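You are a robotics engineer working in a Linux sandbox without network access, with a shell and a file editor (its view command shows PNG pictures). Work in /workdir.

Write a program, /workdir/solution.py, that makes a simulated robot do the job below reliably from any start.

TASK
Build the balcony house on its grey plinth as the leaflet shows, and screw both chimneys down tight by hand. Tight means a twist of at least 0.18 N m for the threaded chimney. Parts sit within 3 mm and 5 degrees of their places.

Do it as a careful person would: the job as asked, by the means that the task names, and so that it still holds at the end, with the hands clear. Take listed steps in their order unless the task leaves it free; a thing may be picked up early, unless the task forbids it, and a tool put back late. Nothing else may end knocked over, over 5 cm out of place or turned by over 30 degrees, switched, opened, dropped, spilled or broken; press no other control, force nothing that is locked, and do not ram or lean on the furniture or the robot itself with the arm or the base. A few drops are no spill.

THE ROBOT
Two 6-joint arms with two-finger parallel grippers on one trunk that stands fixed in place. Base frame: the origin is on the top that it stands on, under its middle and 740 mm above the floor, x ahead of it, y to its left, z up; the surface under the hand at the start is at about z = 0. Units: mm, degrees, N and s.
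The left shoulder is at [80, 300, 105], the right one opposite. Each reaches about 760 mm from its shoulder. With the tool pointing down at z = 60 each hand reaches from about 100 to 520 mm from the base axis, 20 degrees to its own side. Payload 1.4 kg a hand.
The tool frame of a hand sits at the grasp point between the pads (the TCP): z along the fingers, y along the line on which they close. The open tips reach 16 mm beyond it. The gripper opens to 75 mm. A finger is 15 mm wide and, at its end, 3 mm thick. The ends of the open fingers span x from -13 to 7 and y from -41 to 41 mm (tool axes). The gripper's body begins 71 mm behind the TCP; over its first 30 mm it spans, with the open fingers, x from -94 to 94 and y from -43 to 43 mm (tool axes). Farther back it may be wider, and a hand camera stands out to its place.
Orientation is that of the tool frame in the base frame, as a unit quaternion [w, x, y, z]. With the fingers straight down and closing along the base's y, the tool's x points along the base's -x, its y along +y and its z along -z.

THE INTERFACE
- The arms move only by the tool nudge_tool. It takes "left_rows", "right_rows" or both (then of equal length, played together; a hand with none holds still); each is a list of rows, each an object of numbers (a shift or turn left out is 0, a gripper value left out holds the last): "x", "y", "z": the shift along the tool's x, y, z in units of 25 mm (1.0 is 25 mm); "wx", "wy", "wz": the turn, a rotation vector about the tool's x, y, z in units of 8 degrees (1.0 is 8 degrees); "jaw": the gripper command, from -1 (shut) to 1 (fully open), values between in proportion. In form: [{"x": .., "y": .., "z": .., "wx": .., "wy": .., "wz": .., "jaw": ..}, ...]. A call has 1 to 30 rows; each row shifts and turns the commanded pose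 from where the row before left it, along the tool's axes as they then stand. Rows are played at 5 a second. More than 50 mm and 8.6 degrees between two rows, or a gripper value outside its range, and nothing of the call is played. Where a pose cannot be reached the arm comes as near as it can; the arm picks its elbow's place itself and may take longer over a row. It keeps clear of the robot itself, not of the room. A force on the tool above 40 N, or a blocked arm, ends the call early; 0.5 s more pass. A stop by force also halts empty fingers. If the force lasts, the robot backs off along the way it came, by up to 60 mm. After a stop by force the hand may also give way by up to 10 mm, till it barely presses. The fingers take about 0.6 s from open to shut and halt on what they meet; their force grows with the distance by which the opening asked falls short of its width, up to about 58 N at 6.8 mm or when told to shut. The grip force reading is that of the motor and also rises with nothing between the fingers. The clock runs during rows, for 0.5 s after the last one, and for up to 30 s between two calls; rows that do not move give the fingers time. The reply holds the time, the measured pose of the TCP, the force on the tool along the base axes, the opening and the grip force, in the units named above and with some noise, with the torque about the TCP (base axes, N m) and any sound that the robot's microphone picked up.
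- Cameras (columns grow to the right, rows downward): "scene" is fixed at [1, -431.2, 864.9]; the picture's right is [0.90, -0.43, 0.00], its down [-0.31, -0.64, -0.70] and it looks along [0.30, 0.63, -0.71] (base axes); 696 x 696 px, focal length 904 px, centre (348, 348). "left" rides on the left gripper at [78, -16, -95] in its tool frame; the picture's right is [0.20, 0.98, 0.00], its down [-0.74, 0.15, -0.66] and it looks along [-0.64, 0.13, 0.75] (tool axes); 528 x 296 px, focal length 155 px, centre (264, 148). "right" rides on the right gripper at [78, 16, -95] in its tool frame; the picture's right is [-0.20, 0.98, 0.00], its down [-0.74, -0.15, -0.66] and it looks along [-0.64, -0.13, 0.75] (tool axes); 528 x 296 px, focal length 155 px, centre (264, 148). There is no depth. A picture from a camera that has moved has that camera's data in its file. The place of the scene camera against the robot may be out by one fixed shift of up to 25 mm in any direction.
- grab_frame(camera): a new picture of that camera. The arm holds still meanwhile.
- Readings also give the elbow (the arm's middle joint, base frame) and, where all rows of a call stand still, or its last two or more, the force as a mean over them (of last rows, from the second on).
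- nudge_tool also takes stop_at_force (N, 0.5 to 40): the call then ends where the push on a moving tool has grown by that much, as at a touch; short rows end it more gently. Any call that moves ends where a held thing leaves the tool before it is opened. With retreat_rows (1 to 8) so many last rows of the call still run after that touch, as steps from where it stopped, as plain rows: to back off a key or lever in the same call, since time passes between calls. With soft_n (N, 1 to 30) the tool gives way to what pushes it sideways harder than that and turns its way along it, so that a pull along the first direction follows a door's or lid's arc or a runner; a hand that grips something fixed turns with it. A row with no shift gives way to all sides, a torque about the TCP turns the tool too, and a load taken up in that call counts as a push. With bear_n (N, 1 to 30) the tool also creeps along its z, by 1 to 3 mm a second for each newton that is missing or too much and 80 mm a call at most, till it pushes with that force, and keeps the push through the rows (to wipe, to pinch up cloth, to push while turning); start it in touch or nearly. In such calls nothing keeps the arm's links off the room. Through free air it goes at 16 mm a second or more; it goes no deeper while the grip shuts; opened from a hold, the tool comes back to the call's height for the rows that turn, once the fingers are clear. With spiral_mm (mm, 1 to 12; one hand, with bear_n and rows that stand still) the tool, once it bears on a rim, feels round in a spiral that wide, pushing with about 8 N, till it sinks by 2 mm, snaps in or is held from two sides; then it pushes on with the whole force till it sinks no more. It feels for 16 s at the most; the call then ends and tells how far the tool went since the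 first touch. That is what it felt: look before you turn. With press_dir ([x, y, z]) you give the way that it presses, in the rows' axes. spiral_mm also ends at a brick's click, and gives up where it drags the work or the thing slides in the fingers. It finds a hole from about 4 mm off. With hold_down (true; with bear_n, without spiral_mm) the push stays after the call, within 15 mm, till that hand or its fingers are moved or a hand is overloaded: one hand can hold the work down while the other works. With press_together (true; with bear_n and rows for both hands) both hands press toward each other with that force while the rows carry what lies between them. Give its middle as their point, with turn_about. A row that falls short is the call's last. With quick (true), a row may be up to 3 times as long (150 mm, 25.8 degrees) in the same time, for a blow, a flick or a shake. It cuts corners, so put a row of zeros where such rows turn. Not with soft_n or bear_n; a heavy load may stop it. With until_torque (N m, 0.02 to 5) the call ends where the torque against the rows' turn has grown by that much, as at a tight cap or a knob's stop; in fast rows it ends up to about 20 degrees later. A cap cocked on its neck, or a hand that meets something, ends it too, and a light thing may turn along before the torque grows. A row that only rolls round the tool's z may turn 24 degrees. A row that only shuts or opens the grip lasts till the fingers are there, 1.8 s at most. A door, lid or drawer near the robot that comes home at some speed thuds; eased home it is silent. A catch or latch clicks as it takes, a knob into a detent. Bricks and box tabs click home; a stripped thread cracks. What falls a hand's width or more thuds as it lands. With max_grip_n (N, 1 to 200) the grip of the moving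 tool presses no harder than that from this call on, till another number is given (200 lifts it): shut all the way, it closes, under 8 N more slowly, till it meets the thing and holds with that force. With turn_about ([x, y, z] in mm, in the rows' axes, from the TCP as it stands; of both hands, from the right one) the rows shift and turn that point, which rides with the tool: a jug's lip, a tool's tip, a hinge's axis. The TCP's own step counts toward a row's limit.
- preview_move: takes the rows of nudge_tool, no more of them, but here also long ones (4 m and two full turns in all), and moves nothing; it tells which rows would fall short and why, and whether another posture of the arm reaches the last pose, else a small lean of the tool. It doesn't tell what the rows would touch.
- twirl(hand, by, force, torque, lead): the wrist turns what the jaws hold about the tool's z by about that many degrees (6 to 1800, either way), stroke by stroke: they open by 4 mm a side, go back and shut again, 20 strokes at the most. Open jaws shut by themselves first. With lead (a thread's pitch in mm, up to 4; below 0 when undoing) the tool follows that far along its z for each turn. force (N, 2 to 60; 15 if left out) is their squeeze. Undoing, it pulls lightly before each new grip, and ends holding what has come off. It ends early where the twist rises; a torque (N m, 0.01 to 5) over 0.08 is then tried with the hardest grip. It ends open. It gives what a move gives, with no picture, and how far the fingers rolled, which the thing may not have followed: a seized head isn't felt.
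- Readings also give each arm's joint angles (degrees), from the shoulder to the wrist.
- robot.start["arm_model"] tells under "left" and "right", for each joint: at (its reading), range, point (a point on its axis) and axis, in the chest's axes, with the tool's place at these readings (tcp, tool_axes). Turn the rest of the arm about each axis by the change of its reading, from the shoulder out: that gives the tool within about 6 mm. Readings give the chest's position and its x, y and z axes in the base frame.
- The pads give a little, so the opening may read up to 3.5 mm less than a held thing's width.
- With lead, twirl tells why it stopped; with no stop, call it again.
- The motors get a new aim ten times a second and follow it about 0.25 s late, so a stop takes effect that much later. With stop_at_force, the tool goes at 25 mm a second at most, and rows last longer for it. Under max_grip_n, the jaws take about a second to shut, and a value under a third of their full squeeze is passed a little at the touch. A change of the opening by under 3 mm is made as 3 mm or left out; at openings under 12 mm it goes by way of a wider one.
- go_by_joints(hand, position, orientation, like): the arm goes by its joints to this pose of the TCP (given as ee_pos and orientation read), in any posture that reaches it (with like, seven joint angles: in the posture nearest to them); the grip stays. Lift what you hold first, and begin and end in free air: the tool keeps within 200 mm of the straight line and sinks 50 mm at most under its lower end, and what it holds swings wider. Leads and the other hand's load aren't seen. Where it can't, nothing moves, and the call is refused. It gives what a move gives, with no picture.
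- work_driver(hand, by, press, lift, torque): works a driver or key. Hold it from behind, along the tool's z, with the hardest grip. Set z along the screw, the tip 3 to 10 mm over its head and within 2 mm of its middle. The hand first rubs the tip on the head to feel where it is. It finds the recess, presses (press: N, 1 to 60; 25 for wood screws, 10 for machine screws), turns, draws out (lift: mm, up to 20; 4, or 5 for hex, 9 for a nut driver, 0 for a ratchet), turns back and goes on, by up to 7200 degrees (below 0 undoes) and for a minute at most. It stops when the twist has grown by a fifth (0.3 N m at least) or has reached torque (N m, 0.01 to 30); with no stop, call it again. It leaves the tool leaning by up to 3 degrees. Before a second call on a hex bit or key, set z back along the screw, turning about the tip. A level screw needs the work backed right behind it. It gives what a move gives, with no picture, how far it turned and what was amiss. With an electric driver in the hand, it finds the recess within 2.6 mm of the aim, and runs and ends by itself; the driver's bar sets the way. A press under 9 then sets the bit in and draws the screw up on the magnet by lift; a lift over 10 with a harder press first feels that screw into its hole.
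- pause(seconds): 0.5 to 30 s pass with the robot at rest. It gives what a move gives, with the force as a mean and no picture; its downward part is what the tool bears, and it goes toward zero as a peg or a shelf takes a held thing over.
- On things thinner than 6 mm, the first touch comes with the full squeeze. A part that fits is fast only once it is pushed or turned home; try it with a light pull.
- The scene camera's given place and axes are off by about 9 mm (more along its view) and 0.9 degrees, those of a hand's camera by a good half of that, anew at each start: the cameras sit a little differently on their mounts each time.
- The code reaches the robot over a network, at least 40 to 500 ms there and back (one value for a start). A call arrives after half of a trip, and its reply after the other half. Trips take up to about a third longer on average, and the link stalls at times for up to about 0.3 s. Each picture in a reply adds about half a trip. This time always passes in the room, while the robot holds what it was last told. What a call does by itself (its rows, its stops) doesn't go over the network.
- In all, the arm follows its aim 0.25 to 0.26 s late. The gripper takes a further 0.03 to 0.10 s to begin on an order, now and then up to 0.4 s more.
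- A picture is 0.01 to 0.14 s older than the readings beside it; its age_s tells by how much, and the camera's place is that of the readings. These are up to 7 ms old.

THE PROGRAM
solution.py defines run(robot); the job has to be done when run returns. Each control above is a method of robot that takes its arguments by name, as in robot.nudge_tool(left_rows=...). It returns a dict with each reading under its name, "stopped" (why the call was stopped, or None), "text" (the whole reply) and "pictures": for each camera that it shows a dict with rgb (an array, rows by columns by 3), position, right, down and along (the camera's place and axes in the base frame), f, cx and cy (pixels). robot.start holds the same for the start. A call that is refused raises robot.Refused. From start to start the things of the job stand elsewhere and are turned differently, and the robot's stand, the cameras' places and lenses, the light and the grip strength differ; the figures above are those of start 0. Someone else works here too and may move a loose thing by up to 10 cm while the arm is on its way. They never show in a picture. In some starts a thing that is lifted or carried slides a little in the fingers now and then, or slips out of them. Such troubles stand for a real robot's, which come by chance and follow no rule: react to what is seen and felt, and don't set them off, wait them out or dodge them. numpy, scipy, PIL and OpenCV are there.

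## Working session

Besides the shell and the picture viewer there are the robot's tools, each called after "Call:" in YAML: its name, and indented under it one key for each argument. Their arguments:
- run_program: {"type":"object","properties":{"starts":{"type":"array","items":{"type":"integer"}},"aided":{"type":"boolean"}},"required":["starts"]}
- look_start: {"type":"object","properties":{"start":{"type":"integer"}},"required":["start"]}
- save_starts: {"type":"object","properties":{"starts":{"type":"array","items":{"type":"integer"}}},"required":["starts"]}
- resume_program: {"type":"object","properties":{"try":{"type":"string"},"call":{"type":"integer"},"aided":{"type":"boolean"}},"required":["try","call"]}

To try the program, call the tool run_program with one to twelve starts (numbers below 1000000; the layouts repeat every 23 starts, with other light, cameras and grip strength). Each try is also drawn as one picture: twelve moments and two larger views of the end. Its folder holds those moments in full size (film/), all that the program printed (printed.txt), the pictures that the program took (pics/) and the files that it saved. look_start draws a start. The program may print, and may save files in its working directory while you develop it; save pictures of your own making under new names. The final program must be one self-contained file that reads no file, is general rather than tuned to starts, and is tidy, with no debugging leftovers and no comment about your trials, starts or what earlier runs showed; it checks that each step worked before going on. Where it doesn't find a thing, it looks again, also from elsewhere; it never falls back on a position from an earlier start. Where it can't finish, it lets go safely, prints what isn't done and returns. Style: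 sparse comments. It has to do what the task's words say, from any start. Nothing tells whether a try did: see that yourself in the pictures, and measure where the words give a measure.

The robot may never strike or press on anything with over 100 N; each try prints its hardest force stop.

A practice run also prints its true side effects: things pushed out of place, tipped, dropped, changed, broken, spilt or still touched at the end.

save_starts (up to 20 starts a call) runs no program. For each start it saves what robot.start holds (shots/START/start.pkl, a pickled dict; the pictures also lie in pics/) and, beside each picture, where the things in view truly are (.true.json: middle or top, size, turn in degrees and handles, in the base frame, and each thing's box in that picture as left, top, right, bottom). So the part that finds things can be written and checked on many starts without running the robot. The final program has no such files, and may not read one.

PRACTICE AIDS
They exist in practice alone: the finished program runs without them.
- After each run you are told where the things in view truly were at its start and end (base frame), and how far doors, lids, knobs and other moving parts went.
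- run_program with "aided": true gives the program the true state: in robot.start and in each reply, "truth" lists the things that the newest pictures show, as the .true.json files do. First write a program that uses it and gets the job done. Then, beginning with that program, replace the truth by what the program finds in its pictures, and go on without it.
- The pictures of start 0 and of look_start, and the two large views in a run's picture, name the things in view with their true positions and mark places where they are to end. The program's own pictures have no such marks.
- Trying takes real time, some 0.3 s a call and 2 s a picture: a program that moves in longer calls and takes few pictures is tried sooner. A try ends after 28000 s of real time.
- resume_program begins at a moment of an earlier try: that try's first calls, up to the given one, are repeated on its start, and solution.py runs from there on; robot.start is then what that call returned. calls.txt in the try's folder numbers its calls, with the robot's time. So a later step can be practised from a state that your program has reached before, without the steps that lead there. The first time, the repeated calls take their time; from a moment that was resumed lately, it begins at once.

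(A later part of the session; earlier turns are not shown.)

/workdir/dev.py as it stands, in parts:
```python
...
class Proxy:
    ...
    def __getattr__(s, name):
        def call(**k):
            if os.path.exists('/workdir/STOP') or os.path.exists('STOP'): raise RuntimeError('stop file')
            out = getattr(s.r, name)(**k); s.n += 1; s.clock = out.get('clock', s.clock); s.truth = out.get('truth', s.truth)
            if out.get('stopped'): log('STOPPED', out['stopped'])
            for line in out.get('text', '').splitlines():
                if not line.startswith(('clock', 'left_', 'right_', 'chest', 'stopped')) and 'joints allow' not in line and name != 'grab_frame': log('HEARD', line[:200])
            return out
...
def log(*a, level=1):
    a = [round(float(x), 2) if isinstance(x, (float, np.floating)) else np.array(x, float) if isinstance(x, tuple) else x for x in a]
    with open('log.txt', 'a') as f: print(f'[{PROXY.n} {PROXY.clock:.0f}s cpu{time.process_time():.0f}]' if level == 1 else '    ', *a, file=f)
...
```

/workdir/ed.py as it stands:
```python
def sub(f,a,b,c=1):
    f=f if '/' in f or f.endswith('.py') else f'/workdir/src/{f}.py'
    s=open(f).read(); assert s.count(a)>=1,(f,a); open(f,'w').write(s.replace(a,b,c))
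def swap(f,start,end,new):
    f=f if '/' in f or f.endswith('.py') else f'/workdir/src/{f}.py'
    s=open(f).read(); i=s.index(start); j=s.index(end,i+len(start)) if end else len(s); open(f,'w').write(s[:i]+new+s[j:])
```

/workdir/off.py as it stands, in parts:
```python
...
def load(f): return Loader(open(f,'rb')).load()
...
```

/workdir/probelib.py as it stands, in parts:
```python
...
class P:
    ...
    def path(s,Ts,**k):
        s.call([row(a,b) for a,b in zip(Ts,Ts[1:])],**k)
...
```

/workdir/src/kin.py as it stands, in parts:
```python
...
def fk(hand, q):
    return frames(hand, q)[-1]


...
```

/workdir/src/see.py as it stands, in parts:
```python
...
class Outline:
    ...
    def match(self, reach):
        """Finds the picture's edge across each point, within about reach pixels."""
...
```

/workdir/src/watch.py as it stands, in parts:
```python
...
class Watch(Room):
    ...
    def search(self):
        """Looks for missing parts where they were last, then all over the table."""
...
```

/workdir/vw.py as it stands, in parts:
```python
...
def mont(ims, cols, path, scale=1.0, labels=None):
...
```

Call:
run_program:
  starts: [1,2,3,5,7,8,11,16,18,19,21,22]
  aided: true

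```text
start 1: the program ran to its end; ended at 1161 s after 538 calls; force stops 1, the hardest at 64 N; side effects: bus axle0 was pushed out of place; picture: runs/015_start1/film.png
truly, at the start (base frame, mm): house plinth middle [384.0, -216.0, 106.0], turned -91.0 degrees; ground storey middle [114.0, -7.0, 35.0], turned 96.0 degrees; balcony floor middle [348.0, 7.0, 9.0], turned -92.0 degrees; upper storey middle [498.0, -169.0, 36.0], turned -94.0 degrees; tiled roof middle [513.0, 127.0, 18.0], turned 30.0 degrees; house door middle [430.0, -405.0, 38.0], turned -90.0 degrees; balcony shutter middle [430.0, -347.0, 38.0], turned -90.0 degrees; balcony shutter middle [430.0, -463.0, 38.0], turned -90.0 degrees; baluster middle [557.0, -494.0, 20.0], turned 163.0 degrees; baluster middle [497.0, -320.0, 20.0], turned -62.0 degrees; baluster middle [271.0, -176.0, 20.0], turned -49.0 degrees; baluster middle [605.0, -444.0, 20.0], turned 168.0 degrees; handrail middle [338.0, 185.0, 6.0], turned 119.0 degrees; threaded chimney middle [244.0, -223.0, 15.0], turned 150.0 degrees; threaded chimney middle [285.0, -363.0, 15.0], turned 92.0 degrees; lacquer tin middle [490.0, 345.0, 31.0], turned -90.0 degrees
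truly, at the end (base frame, mm): house plinth middle [410.0, -203.0, 106.0], turned -126.0 degrees; ground storey middle [434.0, -220.0, 55.0], turned -126.0 degrees; balcony floor middle [416.0, -206.0, 99.0], turned -126.0 degrees; upper storey middle [215.0, 209.0, 23.0], turned 65.0 degrees; tiled roof middle [513.0, 127.0, 18.0], turned 30.0 degrees; house door middle [421.0, -210.0, 57.0], turned -126.0 degrees; balcony shutter middle [430.0, -347.0, 38.0], turned -90.0 degrees; balcony shutter middle [430.0, -463.0, 38.0], turned -90.0 degrees; baluster middle [557.0, -494.0, 20.0], turned 163.0 degrees; baluster middle [271.0, -176.0, 20.0], turned -49.0 degrees; handrail middle [339.0, 184.0, 6.0], turned 119.0 degrees; threaded chimney middle [244.0, -223.0, 15.0], turned 150.0 degrees; threaded chimney middle [285.0, -363.0, 15.0], turned 92.0 degrees; bus bonnet middle [222.0, -605.0, 14.0], turned -90.0 degrees; wheel set middle [226.0, -704.0, 20.0], turned -90.0 degrees; wheel set middle [317.0, -688.0, 20.0], turned -90.0 degrees
Setback: the upper storey is not where it was
Setback: the upper storey is not where it was
Setback: the upper storey is not where it was
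Setback: the right arm was held up on its way
Setback: the upper storey is not where it was
Setback: the upper storey is not where it was
Setback: neither hand can get at the upper storey or its place
Setback: neither hand can get at the upper storey or its place
Setback: neither hand can get at the upper storey or its place
Setback: neither hand can get at the upper storey or its place
Setback: neither hand can get at the upper storey or its place
Setback: neither hand can get at the upper storey or its place
Setback: neither hand can get at the upper storey or its place
Setback: neither hand can get at the upper storey or its place
Setback: neither hand can get at the upper storey or its place
Not done: a upper storey is not fitted, a shutter is not fitted, a shutter is not fitted, a baluster is not fitted, a baluster is not fitted, a baluster is not fitted, a baluster is not fitted, a handrail is not fitted, a roof is not fitted, a chimney is not fitted, a chimney is not fitted

start 2: the program ran to its end; ended at 1389 s after 875 calls; force stops 0; side effects: none; picture: runs/015_start2/film.png
truly, at the start (base frame, mm): house plinth middle [363.0, 122.0, 106.0], turned -91.0 degrees; ground storey middle [254.0, 496.0, 35.0], turned -111.0 degrees; balcony floor middle [210.0, 302.0, 9.0], turned 161.0 degrees; upper storey middle [617.0, 406.0, 36.0], turned -43.0 degrees; tiled roof middle [409.0, 497.0, 18.0], turned -71.0 degrees; house door middle [430.0, -105.0, 38.0], turned -90.0 degrees; balcony shutter middle [430.0, -47.0, 38.0], turned -90.0 degrees; balcony shutter middle [430.0, -163.0, 38.0], turned -90.0 degrees; baluster middle [510.0, 141.0, 20.0], turned 120.0 degrees; baluster middle [378.0, 294.0, 20.0], turned 1.0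 degrees; baluster middle [379.0, 11.0, 20.0], turned 159.0 degrees; baluster middle [318.0, 11.0, 20.0], turned -10.0 degrees; handrail middle [467.0, 245.0, 6.0], turned -98.0 degrees; threaded chimney middle [225.0, 13.0, 15.0], turned 13.0 degrees; threaded chimney middle [216.0, 85.0, 15.0], turned -97.0 degrees; bus roof middle [380.0, -305.0, 13.0], turned 0.0 degrees
truly, at the end (base frame, mm): house plinth middle [375.0, 110.0, 106.0], turned -47.0 degrees; ground storey middle [397.0, 129.0, 55.0], turned -47.0 degrees; balcony floor middle [379.0, 113.0, 99.0], turned -47.0 degrees; upper storey middle [397.0, 129.0, 133.0], turned -47.0 degrees; tiled roof middle [396.0, 130.0, 187.0], turned 133.0 degrees; house door middle [385.0, 119.0, 57.0], turned -47.0 degrees; balcony shutter middle [366.0, 141.0, 133.0], turned -47.0 degrees; balcony shutter middle [407.0, 97.0, 133.0], turned -47.0 degrees; baluster middle [389.0, 49.0, 118.0], turned 149.0 degrees; baluster middle [315.0, 128.0, 118.0], turned -86.0 degrees; baluster middle [365.0, 75.0, 118.0], turned -176.0 degrees; baluster middle [340.0, 101.0, 118.0], turned 17.0 degrees; handrail middle [352.0, 88.0, 135.0], turned 133.0 degrees; threaded chimney middle [427.0, 96.0, 220.0], turned 37.0 degrees; threaded chimney middle [365.0, 162.0, 220.0], turned -82.0 degrees; bus chassis middle [215.0, -580.0, 19.0], turned -90.0 degrees
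Setback: the handrail has slid in the fingers, or the house has moved
Setback: found no place to put the handrail down
The house is built and both chimneys are tight.

start 3: the program ran to its end; ended at 974 s after 464 calls; force stops 1, the hardest at 48 N; side effects: bus axle0 was pushed out of place; picture: runs/015_start3/film.png
truly, at the start (base frame, mm): house plinth middle [365.0, -190.0, 106.0], turned 2.0 degrees; ground storey middle [171.0, 199.0, 35.0], turned 72.0 degrees; balcony floor middle [268.0, 33.0, 9.0], turned 18.0 degrees; upper storey middle [479.0, 11.0, 36.0], turned -97.0 degrees; tiled roof middle [373.0, 252.0, 18.0], turned -73.0 degrees; house door middle [430.0, -405.0, 38.0], turned -90.0 degrees; balcony shutter middle [430.0, -347.0, 38.0], turned -90.0 degrees; balcony shutter middle [430.0, -463.0, 38.0], turned -90.0 degrees; baluster middle [299.0, -288.0, 20.0], turned -50.0 degrees; baluster middle [314.0, -343.0, 20.0], turned 97.0 degrees; baluster middle [509.0, -256.0, 20.0], turned 107.0 degrees; baluster middle [534.0, -494.0, 20.0], turned 97.0 degrees; handrail middle [418.0, -13.0, 6.0], turned -90.0 degrees; threaded chimney middle [170.0, -194.0, 15.0], turned -61.0 degrees; threaded chimney middle [221.0, -168.0, 15.0], turned -138.0 degrees; lacquer tin middle [490.0, 345.0, 31.0], turned -90.0 degrees
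truly, at the end (base frame, mm): house plinth middle [382.0, -177.0, 106.0], turned -13.0 degrees; ground storey middle [368.0, -506.0, 34.0], turned -91.0 degrees; balcony floor middle [268.0, 33.0, 9.0], turned 19.0 degrees; upper storey middle [479.0, 11.0, 36.0], turned -97.0 degrees; tiled roof middle [373.0, 252.0, 18.0], turned -73.0 degrees; house door middle [649.0, -493.0, 4.0], turned -159.0 degrees; balcony shutter middle [430.0, -347.0, 38.0], turned -90.0 degrees; baluster middle [299.0, -288.0, 20.0], turned -50.0 degrees; baluster middle [314.0, -343.0, 20.0], turned 97.0 degrees; baluster middle [509.0, -256.0, 20.0], turned 107.0 degrees; baluster middle [534.0, -494.0, 20.0], turned 97.0 degrees; handrail middle [418.0, -13.0, 6.0], turned -90.0 degrees; threaded chimney middle [170.0, -194.0, 15.0], turned -61.0 degrees; threaded chimney middle [221.0, -168.0, 15.0], turned -138.0 degrees; bus bonnet middle [250.0, -593.0, 14.0], turned -61.0 degrees; wheel set middle [317.0, -688.0, 20.0], turned -90.0 degrees
Setback: the right arm was held up on its way
Setback: found no way to bring the ground storey to its place
Setback: the ground storey is not where it was
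Setback: the ground storey is not where it was
Setback: the ground storey is not where it was
Setback: the left hand was stopped
Setback: a part has been moved
Setback: the right arm was held up on its way
Setback: the ground storey is not where it was
Setback: the right arm was held up on its way
Setback: neither hand can get at the ground storey or its place
Setback: neither hand can get at the ground storey or its place
Setback: neither hand can get at the ground storey or its place
Setback: neither hand can get at the ground storey or its place
Setback: neither hand can get at the ground storey or its place
Not done: a ground storey is not fitted, a door is not fitted, a floor is not fitted, a upper storey is not fitted, a shutter is not fitted, a shutter is not fitted, a baluster is not fitted, a baluster is not fitted, a baluster is not fitted, a baluster is not fitted, a handrail is not fitted, a roof is not fitted, a chimney is not fitted, a chimney is not fitted

start 5: the program ran to its end; ended at 733 s after 644 calls; force stops 0; side effects: house baluster3 is still touched; picture: runs/015_start5/film.png
truly, at the start (base frame, mm): house plinth middle [399.0, 206.0, 106.0], turned -90.0 degrees; ground storey middle [177.0, 405.0, 35.0], turned 67.0 degrees; balcony floor middle [348.0, 408.0, 9.0], turned 168.0 degrees; upper storey middle [291.0, 575.0, 36.0], turned 108.0 degrees; tiled roof middle [400.0, 605.0, 18.0], turned -90.0 degrees; house door middle [430.0, -5.0, 38.0], turned -90.0 degrees; balcony shutter middle [430.0, 53.0, 38.0], turned -90.0 degrees; balcony shutter middle [430.0, -63.0, 38.0], turned -90.0 degrees; baluster middle [478.0, 345.0, 20.0], turned -97.0 degrees; baluster middle [485.0, 85.0, 20.0],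 turned 100.0 degrees; baluster middle [251.0, 52.0, 20.0], turned 115.0 degrees; baluster middle [268.0, 171.0, 20.0], turned 40.0 degrees; handrail middle [504.0, 606.0, 6.0], turned -92.0 degrees; threaded chimney middle [181.0, 117.0, 15.0], turned 76.0 degrees; threaded chimney middle [292.0, 95.0, 15.0], turned 17.0 degrees; bus bumper middle [407.0, -286.0, 7.0], turned -90.0 degrees
truly, at the end (base frame, mm): house plinth middle [404.0, 207.0, 106.0], turned -52.0 degrees; ground storey middle [427.0, 223.0, 55.0], turned -53.0 degrees; balcony floor middle [409.0, 210.0, 99.0], turned -51.0 degrees; upper storey middle [426.0, 224.0, 133.0], turned -51.0 degrees; tiled roof middle [400.0, 605.0, 18.0], turned -90.0 degrees; house door middle [414.0, 214.0, 57.0], turned -53.0 degrees; balcony shutter middle [396.0, 238.0, 134.0], turned -51.0 degrees; balcony shutter middle [433.0, 191.0, 134.0], turned -51.0 degrees; baluster middle [345.0, 229.0, 118.0], turned -132.0 degrees; baluster middle [368.0, 200.0, 118.0], turned 36.0 degrees; baluster middle [59.0, -17.0, 6.0], turned -149.0 degrees; baluster middle [166.0, 578.0, 280.0], turned -162.0 degrees; handrail middle [504.0, 606.0, 6.0], turned -92.0 degrees; threaded chimney middle [174.0, 122.0, 15.0], turned 89.0 degrees; threaded chimney middle [302.0, 131.0, 11.0], turned 18.0 degrees; wheel set middle [225.0, -288.0, 20.0], turned -90.0 degrees
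Setback: the left arm was held up on its way
Setback: the baluster has slid in the fingers, or the house has moved
Setback: the baluster is not where it was
Setback: the baluster would not go in
Setback: found no place to put the baluster down
Setback: found no place to put the baluster down
Setback: found no place to put the baluster down
Setback: found no place to put the baluster down
Setback: found no place to put the baluster down
Setback: found no place to put the baluster down
Setback: found no place to put the baluster down
Setback: found no place to put the baluster down
Setback: found no place to put the baluster down
Setback: found no place to put the baluster down
Setback: found no place to put the baluster down
Not done: a baluster is not fitted, a baluster is not fitted, a handrail is not fitted, a roof is not fitted, a chimney is not fitted, a chimney is not fitted

start 7: the program ran to its end; ended at 594 s after 372 calls; force stops 0; side effects: bus roof was pushed out of place; bus axle1 was pushed out of place; picture: runs/015_start7/film.png
truly, at the start (base frame, mm): house plinth middle [378.0, -181.0, 106.0], turned 27.0 degrees; ground storey middle [237.0, 196.0, 35.0], turned 60.0 degrees; balcony floor middle [318.0, 7.0, 9.0], turned -90.0 degrees; upper storey middle [497.0, 75.0, 36.0], turned -177.0 degrees; tiled roof middle [379.0, 269.0, 18.0], turned 86.0 degrees; house door middle [430.0, -405.0, 38.0], turned -90.0 degrees; balcony shutter middle [430.0, -347.0, 38.0], turned -90.0 degrees; balcony shutter middle [430.0, -463.0, 38.0], turned -90.0 degrees; baluster middle [481.0, -514.0, 20.0], turned -62.0 degrees; baluster middle [225.0, -283.0, 20.0], turned -136.0 degrees; baluster middle [473.0, -359.0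, 20.0], turned -126.0 degrees; baluster middle [556.0, -498.0, 20.0], turned 82.0 degrees; handrail middle [162.0, -131.0, 6.0], turned -78.0 degrees; threaded chimney middle [239.0, -149.0, 15.0], turned -106.0 degrees; threaded chimney middle [284.0, -338.0, 15.0], turned -21.0 degrees; lacquer tin middle [490.0, 345.0, 31.0], turned -90.0 degrees
truly, at the end (base frame, mm): house plinth middle [432.0, -123.0, 106.0], turned 6.0 degrees; ground storey middle [428.0, -96.0, 55.0], turned 6.0 degrees; balcony floor middle [339.0, -659.0, 18.0], turned -25.0 degrees; upper storey middle [497.0, 75.0, 36.0], turned -177.0 degrees; tiled roof middle [379.0, 269.0, 18.0], turned 86.0 degrees; house door middle [430.0, -112.0, 57.0], turned 6.0 degrees; balcony shutter middle [430.0, -347.0, 38.0], turned -90.0 degrees; balcony shutter middle [430.0, -463.0, 38.0], turned -90.0 degrees; baluster middle [481.0, -514.0, 20.0], turned -62.0 degrees; baluster middle [225.0, -283.0, 20.0], turned -136.0 degrees; baluster middle [473.0, -359.0, 20.0], turned -126.0 degrees; baluster middle [556.0, -498.0, 20.0], turned 82.0 degrees; handrail middle [162.0, -131.0, 6.0], turned -78.0 degrees; threaded chimney middle [239.0, -149.0, 15.0], turned -106.0 degrees; threaded chimney middle [284.0, -338.0, 15.0], turned -21.0 degrees; bus bonnet middle [222.0, -605.0, 14.0], turned -90.0 degrees
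Setback: the floor slipped out of the fingers
Setback: the floor has slid in the fingers, or the house has moved
Setback: the floor is not where it was
Setback: the floor is not where it was
Setback: the floor is not where it was
Setback: neither hand can get at the floor or its place
Setback: neither hand can get at the floor or its place
Setback: neither hand can get at the floor or its place
Setback: neither hand can get at the floor or its place
Setback: neither hand can get at the floor or its place
Setback: neither hand can get at the floor or its place
Setback: neither hand can get at the floor or its place
Setback: neither hand can get at the floor or its place
Setback: neither hand can get at the floor or its place
Setback: neither hand can get at the floor or its place
Not done: a floor is not fitted, a upper storey is not fitted, a shutter is not fitted, a shutter is not fitted, a baluster is not fitted, a baluster is not fitted, a baluster is not fitted, a baluster is not fitted, a handrail is not fitted, a roof is not fitted, a chimney is not fitted, a chimney is not fitted

start 8: the program ran to its end; ended at 2160 s after 824 calls; force stops 0; side effects: none; picture: runs/015_start8/film.png
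truly, at the start (base frame, mm): house plinth middle [412.0, 193.0, 106.0], turned -103.0 degrees; ground storey middle [275.0, 684.0, 35.0], turned 70.0 degrees; balcony floor middle [193.0, 438.0, 9.0], turned 67.0 degrees; upper storey middle [433.0, 419.0, 36.0], turned -94.0 degrees; tiled roof middle [546.0, 519.0, 18.0], turned -101.0 degrees; house door middle [430.0, -5.0, 38.0], turned -90.0 degrees; balcony shutter middle [430.0, 53.0, 38.0], turned -90.0 degrees; balcony shutter middle [430.0, -63.0, 38.0], turned -90.0 degrees; baluster middle [306.0, -124.0, 20.0], turned -75.0 degrees; baluster middle [292.0, 190.0, 20.0], turned 43.0 degrees; baluster middle [294.0, 90.0, 20.0], turned -150.0 degrees; baluster middle [241.0, 30.0, 20.0], turned -111.0 degrees; handrail middle [211.0, 207.0, 6.0], turned 77.0 degrees; threaded chimney middle [137.0, 309.0, 15.0], turned 75.0 degrees; threaded chimney middle [282.0, 145.0, 15.0], turned 173.0 degrees; bus bumper middle [407.0, -286.0, 7.0], turned -90.0 degrees
truly, at the end (base frame, mm): house plinth middle [406.0, 203.0, 106.0], turned -52.0 degrees; ground storey middle [429.0, 220.0, 55.0], turned -52.0 degrees; balcony floor middle [410.0, 207.0, 99.0], turned -52.0 degrees; upper storey middle [505.0, 588.0, 30.0], turned -104.0 degrees; tiled roof middle [555.0, 519.0, 18.0], turned -104.0 degrees; house door middle [416.0, 210.0, 57.0], turned -52.0 degrees; balcony shutter middle [430.0, 53.0, 38.0], turned -90.0 degrees; balcony shutter middle [430.0, -63.0, 38.0], turned -90.0 degrees; baluster middle [306.0, -124.0, 20.0], turned -75.0 degrees; baluster middle [292.0, 190.0, 20.0], turned 43.0 degrees; baluster middle [294.0, 90.0, 20.0], turned -150.0 degrees; baluster middle [241.0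, 30.0, 20.0], turned -111.0 degrees; handrail middle [211.0, 207.0, 6.0], turned 77.0 degrees; threaded chimney middle [137.0, 309.0, 15.0], turned 75.0 degrees; threaded chimney middle [282.0, 145.0, 15.0], turned 173.0 degrees; wheel set middle [317.0, -288.0, 20.0], turned -90.0 degrees
Setback: the upper storey slipped out of the fingers
Setback: the upper storey is not where it was
Setback: the upper storey is not to be found
Setback: the upper storey is not to be found
Setback: the upper storey is not where it was
Setback: the upper storey is not where it was
Setback: the upper storey is not to be found
Setback: the left arm was held up on its way
Setback: the upper storey is not to be found
Setback: the upper storey is not where it was
Setback: neither hand can get at the upper storey or its place
Setback: neither hand can get at the upper storey or its place
Setback: neither hand can get at the upper storey or its place
Setback: neither hand can get at the upper storey or its place
Setback: neither hand can get at the upper storey or its place
Not done: a upper storey is not fitted, a shutter is not fitted, a shutter is not fitted, a baluster is not fitted, a baluster is not fitted, a baluster is not fitted, a baluster is not fitted, a handrail is not fitted, a roof is not fitted, a chimney is not fitted, a chimney is not fitted

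start 11: the program ran to its end; ended at 1101 s after 836 calls; force stops 0; side effects: none; picture: runs/015_start11/film.png
truly, at the start (base frame, mm): house plinth middle [395.0, 221.0, 106.0], turned -94.0 degrees; ground storey middle [298.0, 590.0, 35.0], turned -19.0 degrees; balcony floor middle [213.0, 417.0, 9.0], turned -128.0 degrees; upper storey middle [454.0, 362.0, 36.0], turned 6.0 degrees; tiled roof middle [526.0, 562.0, 18.0], turned -157.0 degrees; house door middle [430.0, -5.0, 38.0], turned -90.0 degrees; balcony shutter middle [430.0, 53.0, 38.0], turned -90.0 degrees; balcony shutter middle [430.0, -63.0, 38.0], turned -90.0 degrees; baluster middle [532.0, -83.0, 20.0], turned -13.0 degrees; baluster middle [511.0, 153.0, 20.0], turned -146.0 degrees; baluster middle [392.0, 103.0, 20.0], turned 26.0 degrees; baluster middle [314.0, 84.0, 20.0], turned 88.0 degrees; handrail middle [228.0, 129.0, 6.0], turned 96.0 degrees; threaded chimney middle [295.0, 269.0, 15.0], turned 133.0 degrees; threaded chimney middle [290.0, 185.0, 15.0], turned -165.0 degrees; bus bumper middle [407.0, -286.0, 7.0], turned -90.0 degrees
truly, at the end (base frame, mm): house plinth middle [444.0, 269.0, 106.0], turned -23.0 degrees; ground storey middle [456.0, 295.0, 55.0], turned -23.0 degrees; balcony floor middle [447.0, 274.0, 99.0], turned -23.0 degrees; upper storey middle [455.0, 293.0, 133.0], turned -23.0 degrees; tiled roof middle [455.0, 295.0, 187.0], turned 157.0 degrees; house door middle [450.0, 281.0, 57.0], turned -23.0 degrees; balcony shutter middle [421.0, 291.0, 133.0], turned -23.0 degrees; balcony shutter middle [477.0, 267.0, 133.0], turned -23.0 degrees; baluster middle [482.0, 218.0, 118.0], turned 26.0 degrees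; baluster middle [416.0, 247.0, 118.0], turned -175.0 degrees; baluster middle [383.0, 260.0, 118.0], turned 73.0 degrees; baluster middle [449.0, 233.0, 118.0], turned 125.0 degrees; handrail middle [433.0, 239.0, 135.0], turned 158.0 degrees; threaded chimney middle [413.0, 312.0, 220.0], turned 119.0 degrees; threaded chimney middle [496.0, 277.0, 220.0], turned 155.0 degrees
Setback: a part has been moved
The house is built and both chimneys are tight.

start 16: the program ran to its end; ended at 879 s after 539 calls; force stops 0; side effects: none; picture: runs/015_start16/film.png
truly, at the start (base frame, mm): house plinth middle [423.0, -189.0, 106.0], turned 11.0 degrees; ground storey middle [250.0, 163.0, 35.0], turned 5.0 degrees; balcony floor middle [195.0, 9.0, 9.0], turned -62.0 degrees; upper storey middle [581.0, 168.0, 36.0], turned -96.0 degrees; tiled roof middle [256.0, 286.0, 18.0], turned 6.0 degrees; house door middle [430.0, -405.0, 38.0], turned -90.0 degrees; balcony shutter middle [430.0, -347.0, 38.0], turned -90.0 degrees; balcony shutter middle [430.0, -463.0, 38.0], turned -90.0 degrees; baluster middle [504.0, -323.0, 20.0], turned 152.0 degrees; baluster middle [310.0, -303.0, 20.0], turned 42.0 degrees; baluster middle [278.0, -139.0, 20.0], turned 172.0 degrees; baluster middle [496.0, -470.0, 20.0], turned 22.0 degrees; handrail middle [233.0, -208.0, 6.0], turned 171.0 degrees; threaded chimney middle [163.0, -286.0, 15.0], turned 88.0 degrees; lacquer tin middle [490.0, 345.0, 31.0], turned -90.0 degrees; lacquer tin middle [590.0, 330.0, 31.0], turned -90.0 degrees
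truly, at the end (base frame, mm): house plinth middle [417.0, -187.0, 106.0], turned -18.0 degrees; ground storey middle [427.0, -160.0, 55.0], turned -18.0 degrees; balcony floor middle [420.0, -181.0, 99.0], turned -18.0 degrees; upper storey middle [427.0, -160.0, 133.0], turned -18.0 degrees; tiled roof middle [254.0, 292.0, 18.0], turned 6.0 degrees; balcony shutter middle [393.0, -164.0, 134.0], turned -17.0 degrees; balcony shutter middle [397.0, -426.0, 4.0], turned 6.0 degrees; baluster middle [504.0, -323.0, 20.0], turned 152.0 degrees; baluster middle [278.0, -139.0, 20.0], turned 172.0 degrees; baluster middle [496.0, -470.0, 20.0], turned 22.0 degrees; handrail middle [233.0, -208.0, 6.0], turned 171.0 degrees; threaded chimney middle [206.0, -141.0, 15.0], turned -26.0 degrees; threaded chimney middle [163.0, -286.0, 15.0], turned 88.0 degrees; bus bonnet middle [222.0, -605.0, 14.0], turned -90.0 degrees; wheel set middle [225.0, -688.0, 20.0], turned -90.0 degrees; wheel set middle [317.0, -688.0, 20.0], turned -90.0 degrees
Setback: the right arm was held up on its way
Setback: the ground storey is not where it was
Setback: the ground storey is not where it was
Setback: the ground storey is not where it was
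Setback: the left arm was held up on its way
Setback: the upper storey has slid in the fingers, or the house has moved
Setback: the shutter slipped out of the fingers
Setback: neither hand can get at the shutter or its place
Setback: neither hand can get at the shutter or its place
Setback: neither hand can get at the shutter or its place
Setback: neither hand can get at the shutter or its place
Setback: neither hand can get at the shutter or its place
Setback: neither hand can get at the shutter or its place
Setback: neither hand can get at the shutter or its place
Setback: neither hand can get at the shutter or its place
Not done: a shutter is not fitted, a baluster is not fitted, a baluster is not fitted, a baluster is not fitted, a baluster is not fitted, a handrail is not fitted, a roof is not fitted, a chimney is not fitted, a chimney is not fitted

start 18: the program ran to its end; ended at 1175 s after 867 calls; force stops 0; side effects: none; picture: runs/015_start18/film.png
truly, at the start (base frame, mm): house plinth middle [353.0, 82.0, 106.0], turned -71.0 degrees; ground storey middle [180.0, 473.0, 35.0], turned 131.0 degrees; balcony floor middle [313.0, 306.0, 9.0], turned 18.0 degrees; upper storey middle [513.0, 414.0, 36.0], turned 27.0 degrees; tiled roof middle [359.0, 522.0, 18.0], turned 77.0 degrees; house door middle [430.0, -105.0, 38.0], turned -90.0 degrees; balcony shutter middle [430.0, -47.0, 38.0], turned -90.0 degrees; balcony shutter middle [430.0, -163.0, 38.0], turned -90.0 degrees; baluster middle [341.0, 212.0, 20.0], turned -137.0 degrees; baluster middle [205.0, 167.0, 20.0], turned -24.0 degrees; baluster middle [243.0, 47.0, 20.0], turned 88.0 degrees; baluster middle [253.0, -158.0, 20.0], turned -77.0 degrees;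 handrail middle [486.0, 241.0, 6.0], turned -90.0 degrees; threaded chimney middle [198.0, 96.0, 15.0], turned 52.0 degrees; threaded chimney middle [148.0, 85.0, 15.0], turned 82.0 degrees; bus roof middle [380.0, -305.0, 13.0], turned 0.0 degrees
truly, at the end (base frame, mm): house plinth middle [333.0, 75.0, 106.0], turned -55.0 degrees; ground storey middle [357.0, 91.0, 55.0], turned -55.0 degrees; balcony floor middle [338.0, 78.0, 99.0], turned -55.0 degrees; upper storey middle [356.0, 92.0, 133.0], turned -55.0 degrees; tiled roof middle [356.0, 92.0, 187.0], turned -55.0 degrees; house door middle [345.0, 83.0, 57.0], turned -55.0 degrees; balcony shutter middle [327.0, 108.0, 133.0], turned -55.0 degrees; balcony shutter middle [360.0, 60.0, 133.0], turned -55.0 degrees; baluster middle [297.0, 71.0, 118.0], turned -110.0 degrees; baluster middle [317.0, 42.0, 118.0], turned -60.0 degrees; baluster middle [276.0, 101.0, 118.0], turned 97.0 degrees; baluster middle [338.0, 12.0, 118.0], turned -47.0 degrees; handrail middle [308.0, 57.0, 135.0], turned 125.0 degrees; threaded chimney middle [330.0, 128.0, 220.0], turned 31.0 degrees; threaded chimney middle [382.0, 55.0, 220.0], turned 160.0 degrees; bus chassis middle [215.0, -580.0, 19.0], turned -90.0 degrees
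Setback: the handrail is not where it was
Setback: the handrail has slid in the fingers, or the house has moved
The house is built and both chimneys are tight.

start 19: the program ran to its end; ended at 1567 s after 1072 calls; force stops 0; side effects: none; picture: runs/015_start19/film.png
truly, at the start (base frame, mm): house plinth middle [445.0, -217.0, 106.0], turned -108.0 degrees; ground storey middle [273.0, 269.0, 35.0], turned 137.0 degrees; balcony floor middle [266.0, -21.0, 9.0], turned -97.0 degrees; upper storey middle [479.0, -11.0, 36.0], turned 70.0 degrees; tiled roof middle [525.0, 189.0, 18.0], turned 152.0 degrees; house door middle [430.0, -405.0, 38.0], turned -90.0 degrees; balcony shutter middle [430.0, -347.0, 38.0], turned -90.0 degrees; balcony shutter middle [430.0, -463.0, 38.0], turned -90.0 degrees; baluster middle [224.0, -509.0, 20.0], turned -92.0 degrees; baluster middle [308.0, -326.0, 20.0], turned 136.0 degrees; baluster middle [394.0, -520.0, 20.0], turned 128.0 degrees; baluster middle [512.0, -397.0, 20.0], turned 162.0 degrees; handrail middle [374.0, 3.0, 6.0], turned -84.0 degrees; threaded chimney middle [276.0, -185.0, 15.0], turned 98.0 degrees; threaded chimney middle [242.0, -371.0, 15.0], turned -32.0 degrees; bus bonnet middle [222.0, -605.0, 14.0], turned -90.0 degrees
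truly, at the end (base frame, mm): house plinth middle [420.0, -214.0, 106.0], turned -112.0 degrees; ground storey middle [447.0, -224.0, 55.0], turned -112.0 degrees; balcony floor middle [426.0, -216.0, 99.0], turned -111.0 degrees; upper storey middle [446.0, -224.0, 133.0], turned -111.0 degrees; tiled roof middle [446.0, -224.0, 187.0], turned 68.0 degrees; balcony shutter middle [443.0, -190.0, 133.0], turned -111.0 degrees; balcony shutter middle [420.0, -246.0, 133.0], turned -111.0 degrees; baluster middle [372.0, -253.0, 118.0], turned 9.0 degrees; baluster middle [411.0, -152.0, 118.0], turned 58.0 degrees; baluster middle [385.0, -219.0, 118.0], turned 64.0 degrees; baluster middle [398.0, -185.0, 118.0], turned -129.0 degrees; handrail middle [391.0, -202.0, 135.0], turned -111.0 degrees; threaded chimney middle [463.0, -183.0, 220.0], turned 112.0 degrees; bus bonnet middle [222.0, -605.0, 14.0], turned -90.0 degrees; wheel set middle [225.0, -688.0, 20.0], turned -90.0 degrees; wheel set middle [317.0, -688.0, 20.0], turned -90.0 degrees
Setback: the upper storey is not where it was
Setback: the chimney is not in its place
Setback: the chimney is not to be found
Setback: the chimney is not to be found
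Setback: neither hand can get at the chimney or its place
Setback: neither hand can get at the chimney or its place
Setback: neither hand can get at the chimney or its place
Setback: neither hand can get at the chimney or its place
Setback: neither hand can get at the chimney or its place
Setback: neither hand can get at the chimney or its place
Setback: neither hand can get at the chimney or its place
Setback: neither hand can get at the chimney or its place
Setback: neither hand can get at the chimney or its place
Setback: neither hand can get at the chimney or its place
Setback: neither hand can get at the chimney or its place
Not done: a chimney is not fitted

start 21: the program ran to its end; ended at 1752 s after 1091 calls; force stops 0; side effects: none; picture: runs/015_start21/film.png
truly, at the start (base frame, mm): house plinth middle [413.0, 201.0, 106.0], turned -176.0 degrees; ground storey middle [199.0, 516.0, 35.0], turned 80.0 degrees; balcony floor middle [376.0, 398.0, 9.0], turned -87.0 degrees; upper storey middle [547.0, 550.0, 36.0], turned 112.0 degrees; tiled roof middle [391.0, 596.0, 18.0], turned 111.0 degrees; house door middle [430.0, -5.0, 38.0], turned -90.0 degrees; balcony shutter middle [430.0, 53.0, 38.0], turned -90.0 degrees; balcony shutter middle [430.0, -63.0, 38.0], turned -90.0 degrees; baluster middle [293.0, 12.0, 20.0], turned -14.0 degrees; baluster middle [482.0, 82.0, 20.0], turned 43.0 degrees; baluster middle [349.0, -130.0, 20.0], turned -22.0 degrees; baluster middle [455.0, -109.0, 20.0], turned -92.0 degrees; handrail middle [169.0, 228.0, 6.0], turned 86.0 degrees; threaded chimney middle [289.0, 289.0, 15.0], turned -142.0 degrees; threaded chimney middle [245.0, 195.0, 15.0], turned -22.0 degrees;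 bus bumper middle [407.0, -286.0, 7.0], turned -90.0 degrees
truly, at the end (base frame, mm): house plinth middle [400.0, 191.0, 106.0], turned -150.0 degrees; ground storey middle [414.0, 167.0, 55.0], turned -151.0 degrees; balcony floor middle [403.0, 187.0, 99.0], turned -150.0 degrees; upper storey middle [414.0, 167.0, 133.0], turned -150.0 degrees; tiled roof middle [414.0, 167.0, 187.0], turned 30.0 degrees; baluster middle [338.0, 192.0, 118.0], turned 60.0 degrees; handrail middle [384.0, 220.0, 135.0], turned -150.0 degrees; threaded chimney middle [453.0, 190.0, 220.0], turned 166.0 degrees; threaded chimney middle [506.0, 46.0, 15.0], turned 42.0 degrees; bus chassis middle [215.0, -480.0, 19.0], turned -90.0 degrees; wheel set middle [317.0, -288.0, 20.0], turned -90.0 degrees; lacquer tin middle [490.0, 745.0, 31.0], turned -90.0 degrees
Setback: the chimney is not in its place
Setback: the chimney is not to be found
Setback: the chimney is not to be found
Setback: the chimney is not to be found
Setback: neither hand can get at the chimney or its place
Setback: neither hand can get at the chimney or its place
Setback: neither hand can get at the chimney or its place
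Setback: neither hand can get at the chimney or its place
Setback: neither hand can get at the chimney or its place
Setback: neither hand can get at the chimney or its place
Setback: neither hand can get at the chimney or its place
Setback: neither hand can get at the chimney or its place
Setback: neither hand can get at the chimney or its place
Setback: neither hand can get at the chimney or its place
Setback: neither hand can get at the chimney or its place
Not done: a chimney is not fitted

start 22: the program ran to its end; ended at 1555 s after 906 calls; force stops 0; side effects: none; picture: runs/015_start22/film.png
truly, at the start (base frame, mm): house plinth middle [425.0, 123.0, 106.0], turned 16.0 degrees; ground storey middle [89.0, 445.0, 35.0], turned 130.0 degrees; balcony floor middle [314.0, 325.0, 9.0], turned -86.0 degrees; upper storey middle [426.0, 319.0, 36.0], turned -107.0 degrees; tiled roof middle [368.0, 531.0, 18.0], turned -90.0 degrees; house door middle [430.0, -105.0, 38.0], turned -90.0 degrees; balcony shutter middle [430.0, -47.0, 38.0], turned -90.0 degrees; balcony shutter middle [430.0, -163.0, 38.0], turned -90.0 degrees; baluster middle [309.0, -164.0, 20.0], turned 96.0 degrees; baluster middle [275.0, 69.0, 20.0], turned -6.0 degrees; baluster middle [492.0, -78.0, 20.0], turned -165.0 degrees; baluster middle [513.0, -145.0, 20.0], turned -69.0 degrees; handrail middle [453.0, -2.0, 6.0], turned -7.0 degrees; threaded chimney middle [216.0, 144.0, 15.0], turned 125.0 degrees; threaded chimney middle [285.0, 206.0, 15.0], turned 13.0 degrees; bus roof middle [380.0, -305.0, 13.0], turned 0.0 degrees
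truly, at the end (base frame, mm): house plinth middle [432.0, 112.0, 106.0], turned -30.0 degrees; ground storey middle [447.0, 136.0, 55.0], turned -31.0 degrees; balcony floor middle [435.0, 116.0, 99.0], turned -30.0 degrees; upper storey middle [446.0, 135.0, 133.0], turned -30.0 degrees; tiled roof middle [446.0, 136.0, 187.0], turned 149.0 degrees; balcony shutter middle [412.0, 137.0, 133.0], turned -30.0 degrees; balcony shutter middle [464.0, 107.0, 133.0], turned -30.0 degrees; baluster middle [464.0, 57.0, 118.0], turned 147.0 degrees; baluster middle [370.0, 111.0, 118.0], turned 34.0 degrees; baluster middle [401.0, 93.0, 118.0], turned -137.0 degrees; baluster middle [433.0, 75.0, 118.0], turned -55.0 degrees; handrail middle [417.0, 85.0, 135.0], turned -30.0 degrees; threaded chimney middle [485.0, 114.0, 220.0], turned 57.0 degrees; threaded chimney middle [407.0, 159.0, 220.0], turned -28.0 degrees; bus chassis middle [215.0, -580.0, 19.0], turned -90.0 degrees; wheel set middle [225.0, -388.0, 20.0], turned -90.0 degrees
Setback: the floor is not where it was
The house is built and both chimneys are tight.
```

```bash
cd /workdir
for s in 1 3 5 7 8 16; do echo "=== $s"; grep -v '^     [a-z]' runs/015_start$s/log.txt | tr -s ' ' | grep -v 'vs truth' | grep -B4 -A2 -m2 'STOPPED' | cut -c1-175; done
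```

```text
=== 1
[88 180s cpu28] shut 45.6 46.6 [ 0.7 -0.15 -1.39]
[90 182s cpu28] hold upper storey [-1. 0.39 -1.08 -0.5 -0.11 -0.35] -0.11 [4.] [array([ 0.82, 197.32])]
[93 191s cpu28] hold upper storey [ 0.49 -0.05 -2.5 -0.73 0.47 0.34] 0.47 [3.15] [array([ 0.65, 192.42])]
[97 197s cpu29] lower -2.5 [ -1.26 -16.02 30.58] [-6.14 -1.28 -1.08] [-2.2 3.7 20.2]
[99 199s cpu29] STOPPED stopped in row 1 (right hand): the force on the tool passed its limit at 64 N (the readings are from after the stop); the commanded pose is now the mea
[99 199s cpu29] HEARD stops so far: 1, the hardest at 64 N
[100 200s cpu29] HEARD stops so far: 1, the hardest at 64 N
--
[399 785s cpu157] shut 71.8 72.0 [-0.18 -0.53 -1.66]
[400 787s cpu157] HEARD stops so far: 1, the hardest at 64 N
[401 787s cpu157] hold upper storey [-1.64 -0.31 -1.77 0.64 -0.23 0.5 ] -0.23 [4.43] [array([ 0.87, 228.97])]
[402 794s cpu157] HEARD stops so far: 1, the hardest at 64 N
[403 797s cpu157] STOPPED stopped in row 11 (right hand): the held thing left the tool; the commanded pose is now the measured one
[403 797s cpu157] HEARD heard: thud
[403 797s cpu157] HEARD stops so far: 1, the hardest at 64 N
=== 3
[106 190s cpu23] refind ground storey [0.15 0.16 0.22 0.1 0.03 0.03] 0.82 [ 0.82 0.93 112.5 ]
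[108 192s cpu23] at grasp [ 0.57 0.52 0.88 0.01 0.12 -0.07] [-0.32 0.67 -0.91]
[109 193s cpu23] shut 42.6 43.3 [-0.87 0.65 -1.13]
[112 195s cpu23] hold ground storey [-1.98 -0.24 -0.85 -0.07 -1.15 0.02] -1.15 [3.61] [array([ 0.88, 110.59])]
[113 199s cpu23] STOPPED stopped in row 15 (right hand): the held thing left the tool; the commanded pose is now the measured one
[113 199s cpu23] HEARD heard: thud
[113 199s cpu23] SETBACK the right arm was held up on its way
--
[242 548s cpu125] searched [241.61 108.12 0. ] []
[242 548s cpu126] LEG ground storey left [226.1 202.17] pinch [-45. 8. 35.] lean 90.0 [ 5. 30.73 0. ]
[244 562s cpu126] refind ground storey [-0.65 1.89 -0.17 -0.78 -0.15 1.73] 0.66 [ 0.66 0.92 364.38]
[249 566s cpu126] refind ground storey [-0.11 -0.73 -0.21 0.15 0.1 -0.26] 0.65 [ 0.65 0.92 373.41]
[252 569s cpu126] STOPPED stopped in row 3 (left hand): the force on the tool passed its limit at 48 N (the readings are from after the stop); the commanded pose is now the me
[252 569s cpu126] HEARD stops so far: 1, the hardest at 48 N
[252 569s cpu126] SETBACK the left hand was stopped
=== 5
[115 189s cpu26] refind ground storey [ 0.02 0.18 0.13 0.04 0.02 -0.06] 0.72 [ 0.76 0.8 78.65]
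[117 190s cpu26] at grasp [ 0.26 -0.39 -0.09 0.03 -0.41 -0.13] [-0.27 0.33 -0.19]
[118 192s cpu26] shut 42.7 43.3 [-0.48 0.33 -0.68]
[120 193s cpu26] hold ground storey [-1.3 -0.2 -0.32 -0.17 1.26 -0.06] 1.26 [3.27] [array([ 0.83, 97.08])]
[121 195s cpu26] STOPPED stopped in row 4 (left hand): the held thing left the tool; the commanded pose is now the measured one
[121 195s cpu26] SETBACK the left arm was held up on its way
[130 205s cpu26] stock chimney [175.13 115.68 15.26] 0.12 [ 0.2 0.44 105.33] [956.1, 154.6]
=== 7
[158 236s cpu24] refind floor [0.01 0.69 0.2 0.04 0.13 0.1 ] 0.86 [ 0.86 0.99 111.03]
[161 238s cpu24] refind floor [-0.28 -0.3 -0.04 0.08 0.09 0.06] 0.79 [ 0.79 0.98 145.55]
[166 242s cpu24] at grasp [0.37 0.51 0.28 0.03 0.31 0.12] [-0.5 -0.34 -0.32]
[167 243s cpu24] shut 19.2 20 [ 0.47 0.82 -0.25]
[168 244s cpu24] STOPPED stopped in row 5 (right hand): the held thing left the tool; the commanded pose is now the measured one
[168 244s cpu24] SETBACK the floor slipped out of the fingers
[174 255s cpu24] house [-0.55 -0.1 -0.88 -0.03 0.02 0.02] [0.82] [array([ 0.81, 329.69]), array([ 0.83, 389.38])]
=== 8
[198 324s cpu42] refind upper storey [-0.47 -0.77 0.06 -0.08 -0.18 -0.03] 0.76 [ 0.77 0.84 188.11]
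[200 325s cpu42] refind upper storey [ 0.11 -0.04 -0.02 0.04 0.02 0.04] 0.69 [ 0.79 0.72 230.53]
[206 330s cpu42] at grasp [ 0.92 0.15 -1.03 0.68 -0.13 -0.7 ] [0.21 0.91 1.03]
[207 332s cpu42] shut 46.1 46.6 [0.37 0.74 1.25]
[208 334s cpu42] STOPPED stopped in row 6 (left hand): the held thing left the tool; the commanded pose is now the measured one
[208 334s cpu42] SETBACK the upper storey slipped out of the fingers
[212 342s cpu42] house [-0.3 1.37 0.26 0.16 0.13 0.16] [0.74] [array([ 0.71, 380.54]), array([ 0.76, 389.65])]
--
[634 1634s cpu531] refind upper storey [-0.39 -0.98 -0.68 0.29 0.91 -0.09] 0.5 [ 0.56 0.75 363.49]
[637 1636s cpu532] at grasp [ 0.02 0.87 0.81 -0.31 0.16 0.04] [-0.74 -0.6 -0.7 ]
[638 1638s cpu532] shut 71.9 72.0 [-0.82 -1.31 -1.38]
[640 1639s cpu532] hold upper storey [ 2.82 0.09 -4.54 0.39 -3.74 0.46] -3.74 [4.56] [array([ 0.8 , 329.98])]
[641 1644s cpu532] STOPPED stopped in row 17 (left hand): the held thing left the tool; the commanded pose is now the measured one
[641 1644s cpu532] HEARD heard: thud
[641 1644s cpu532] SETBACK the left arm was held up on its way
=== 16
[92 175s cpu31] refind ground storey [-0.7 0.08 0.05 -0.06 0.07 -0.08] 0.63 [ 0.79 0.65 104.69]
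[102 183s cpu31] at grasp [ 1.86 -1.51 1.28 0.14 0.33 -1.46] [ 0.41 -1.48 -2.23]
[103 184s cpu31] shut 42.8 43.3 [ 0.14 -0.79 -1.36]
[105 186s cpu31] hold ground storey [-2.32 0.04 -0.31 -0.3 -1.02 0.65] -1.02 [3.02] [array([ 0.73, 111.58])]
[106 188s cpu31] STOPPED stopped in row 7 (right hand): the held thing left the tool; the commanded pose is now the measured one
[106 188s cpu31] SETBACK the right arm was held up on its way
[115 209s cpu37] searched [357.86 111.1 0. ] []
--
[315 558s cpu91] refind floor [-0.1 0.33 0.15 0.09 -0.02 -0.08] 0.82 [ 0.82 0.96 171.1 ]
[321 563s cpu92] at grasp [ 0.57 0.21 0.16 -0.01 -0.06 0. ] [-0.08 0.61 -0.16]
[322 564s cpu92] shut 19.4 20 [ 0.03 1.34 -0.73]
[324 566s cpu92] hold floor [-0.47 0.15 -0.27 -0.08 -0.31 0.05] -0.31 [3.53] [array([ 0.75, 176.93])]
[325 570s cpu92] STOPPED stopped in row 19 (left hand): the held thing left the tool; the commanded pose is now the measured one
[325 570s cpu92] HEARD heard: thud
[325 570s cpu92] SETBACK the left arm was held up on its way
```

```bash
cd /workdir && sed -i "s/'chest', 'stopped'))/'chest', 'stopped', 'stops so far'))/" dev.py; cat > slips.py <<'E'
import re,sys,glob,pickle,numpy as np
sys.path.insert(0,'/workdir/src')
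from kin import fk
for d in sorted(glob.glob(f'runs/{sys.argv[1]}_start*'),key=lambda d:int(d.split('start')[1])):
    L=open(d+'/log.txt').read().splitlines(); out=[]; held=0; t0=None; n=0; last=None
    try: M={m[0]:m for m in pickle.load(open(d+'/moves.pkl','rb'))}
    except Exception: M={}
    for l in L:
        m=re.match(r'\[(\d+) (\d+)s cpu\d+\] (.*)',l)
        if not m: continue
        c,t,x=int(m[1]),int(m[2]),m[3]
        if x.startswith('LEG'): name=x.split()[1]
        if x.startswith('shut'): t0=t; n+=1; last=None
        if 'left the tool' in x: out.append(f"DROP {name}#{n} t={t} +{t-t0}s z={fk(M[c][1],M[c][4])[2,3]:.0f}" if c in M else f"DROP {name}")
        if x.startswith('hold'):
            v=np.array(re.search(r'\[([^\]]*)\]',x)[1].split(),float)
            if last is not None and (abs(v-last)>[2,2,2,3,3,3]).any(): out.append(f"slide {name}#{n} +{t-t0}s {np.round((v-last)[[0,2,4]],1)}")
            last=v
    print(d[5:],n,'grips:',' | '.join(out))
E
python slips.py 015; python slips.py 011
```

```text
015_start1 7 grips: DROP upper#7 t=797 +12s z=169
015_start2 18 grips: 
015_start3 8 grips: DROP ground#3 t=199 +6s z=529 | DROP ground#8 t=732 +7s z=351
015_start5 15 grips: DROP ground#3 t=195 +3s z=235 | slide ground#4 +11s [-0.2  0.6 -3.4] | slide baluster#12 +8s [ 13.3   2.  -35.2] | slide baluster#12 +12s [-13.8   6.8  -2.2]
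015_start7 6 grips: DROP floor#4 t=244 +1s z=82
015_start8 6 grips: DROP upper#5 t=334 +2s z=143 | DROP upper#6 t=1644 +6s z=227
015_start11 18 grips: 
015_start16 12 grips: DROP ground#2 t=188 +4s z=277 | slide ground#4 +9s [-2.  17.6  1.7] | DROP floor#7 t=570 +6s z=113 | slide upper#9 +9s [-2.1  2.5  3.6] | DROP shutter#12 t=782 +2s z=142
015_start18 16 grips: slide baluster#8 +8s [ 0.8  0.7 -5.8]
015_start19 19 grips: 
015_start21 17 grips: slide upper#6 +11s [-0.1  0.4 -0.7]
015_start22 17 grips: 
011_start0 17 grips: slide door#4 +10s [ 0.8 -0.2 -3. ]
011_start4 17 grips: 
011_start7 2 grips: slide ground#2 +10s [ 0.8 -0.2  5.5]
011_start18 0 grips: 
```

```bash
cd /workdir && grep -m3 LEG runs/015_start1/log.txt; ls runs/015_start1/pics | head -3; cat > lastpics.py <<'E'
import sys,glob,cv2
from vw import mont
ims=[];lab=[]
for a in sys.argv[1:]:
    d,_,c=a.partition(':'); f=sorted(glob.glob(f'runs/{d}/pics/*_scene.png'),key=lambda f:int(f.split('/')[-1].split('_')[0]))
    ims.append(cv2.imread(f[int(c or -1)])[...,::-1]); lab.append(a)
mont(ims,min(3,len(ims)),'v/a.png',1.0 if len(ims)<3 else 0.8,lab)
E
python lastpics.py 015_start{1,3,5,7,8,16}
```

```text
[79 167s cpu28] LEG upper storey right [ 179.31 -755.58] pinch [ 0.  0. 54.] lean 42.0 [ 1.   15.58  0.  ]
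[130 249s cpu36] LEG ground storey left [144.93 -61.62] pinch [-42.     1.65  54.  ] lean 7.0 [ 2.   30.77  0.  ]
[153 281s cpu36] LEG ground storey right final pinch [54.    1.65 52.  ] lean 56.0 [ 0.   16.17  0.  ]
000_left.json
000_left.png
000_right.json
```

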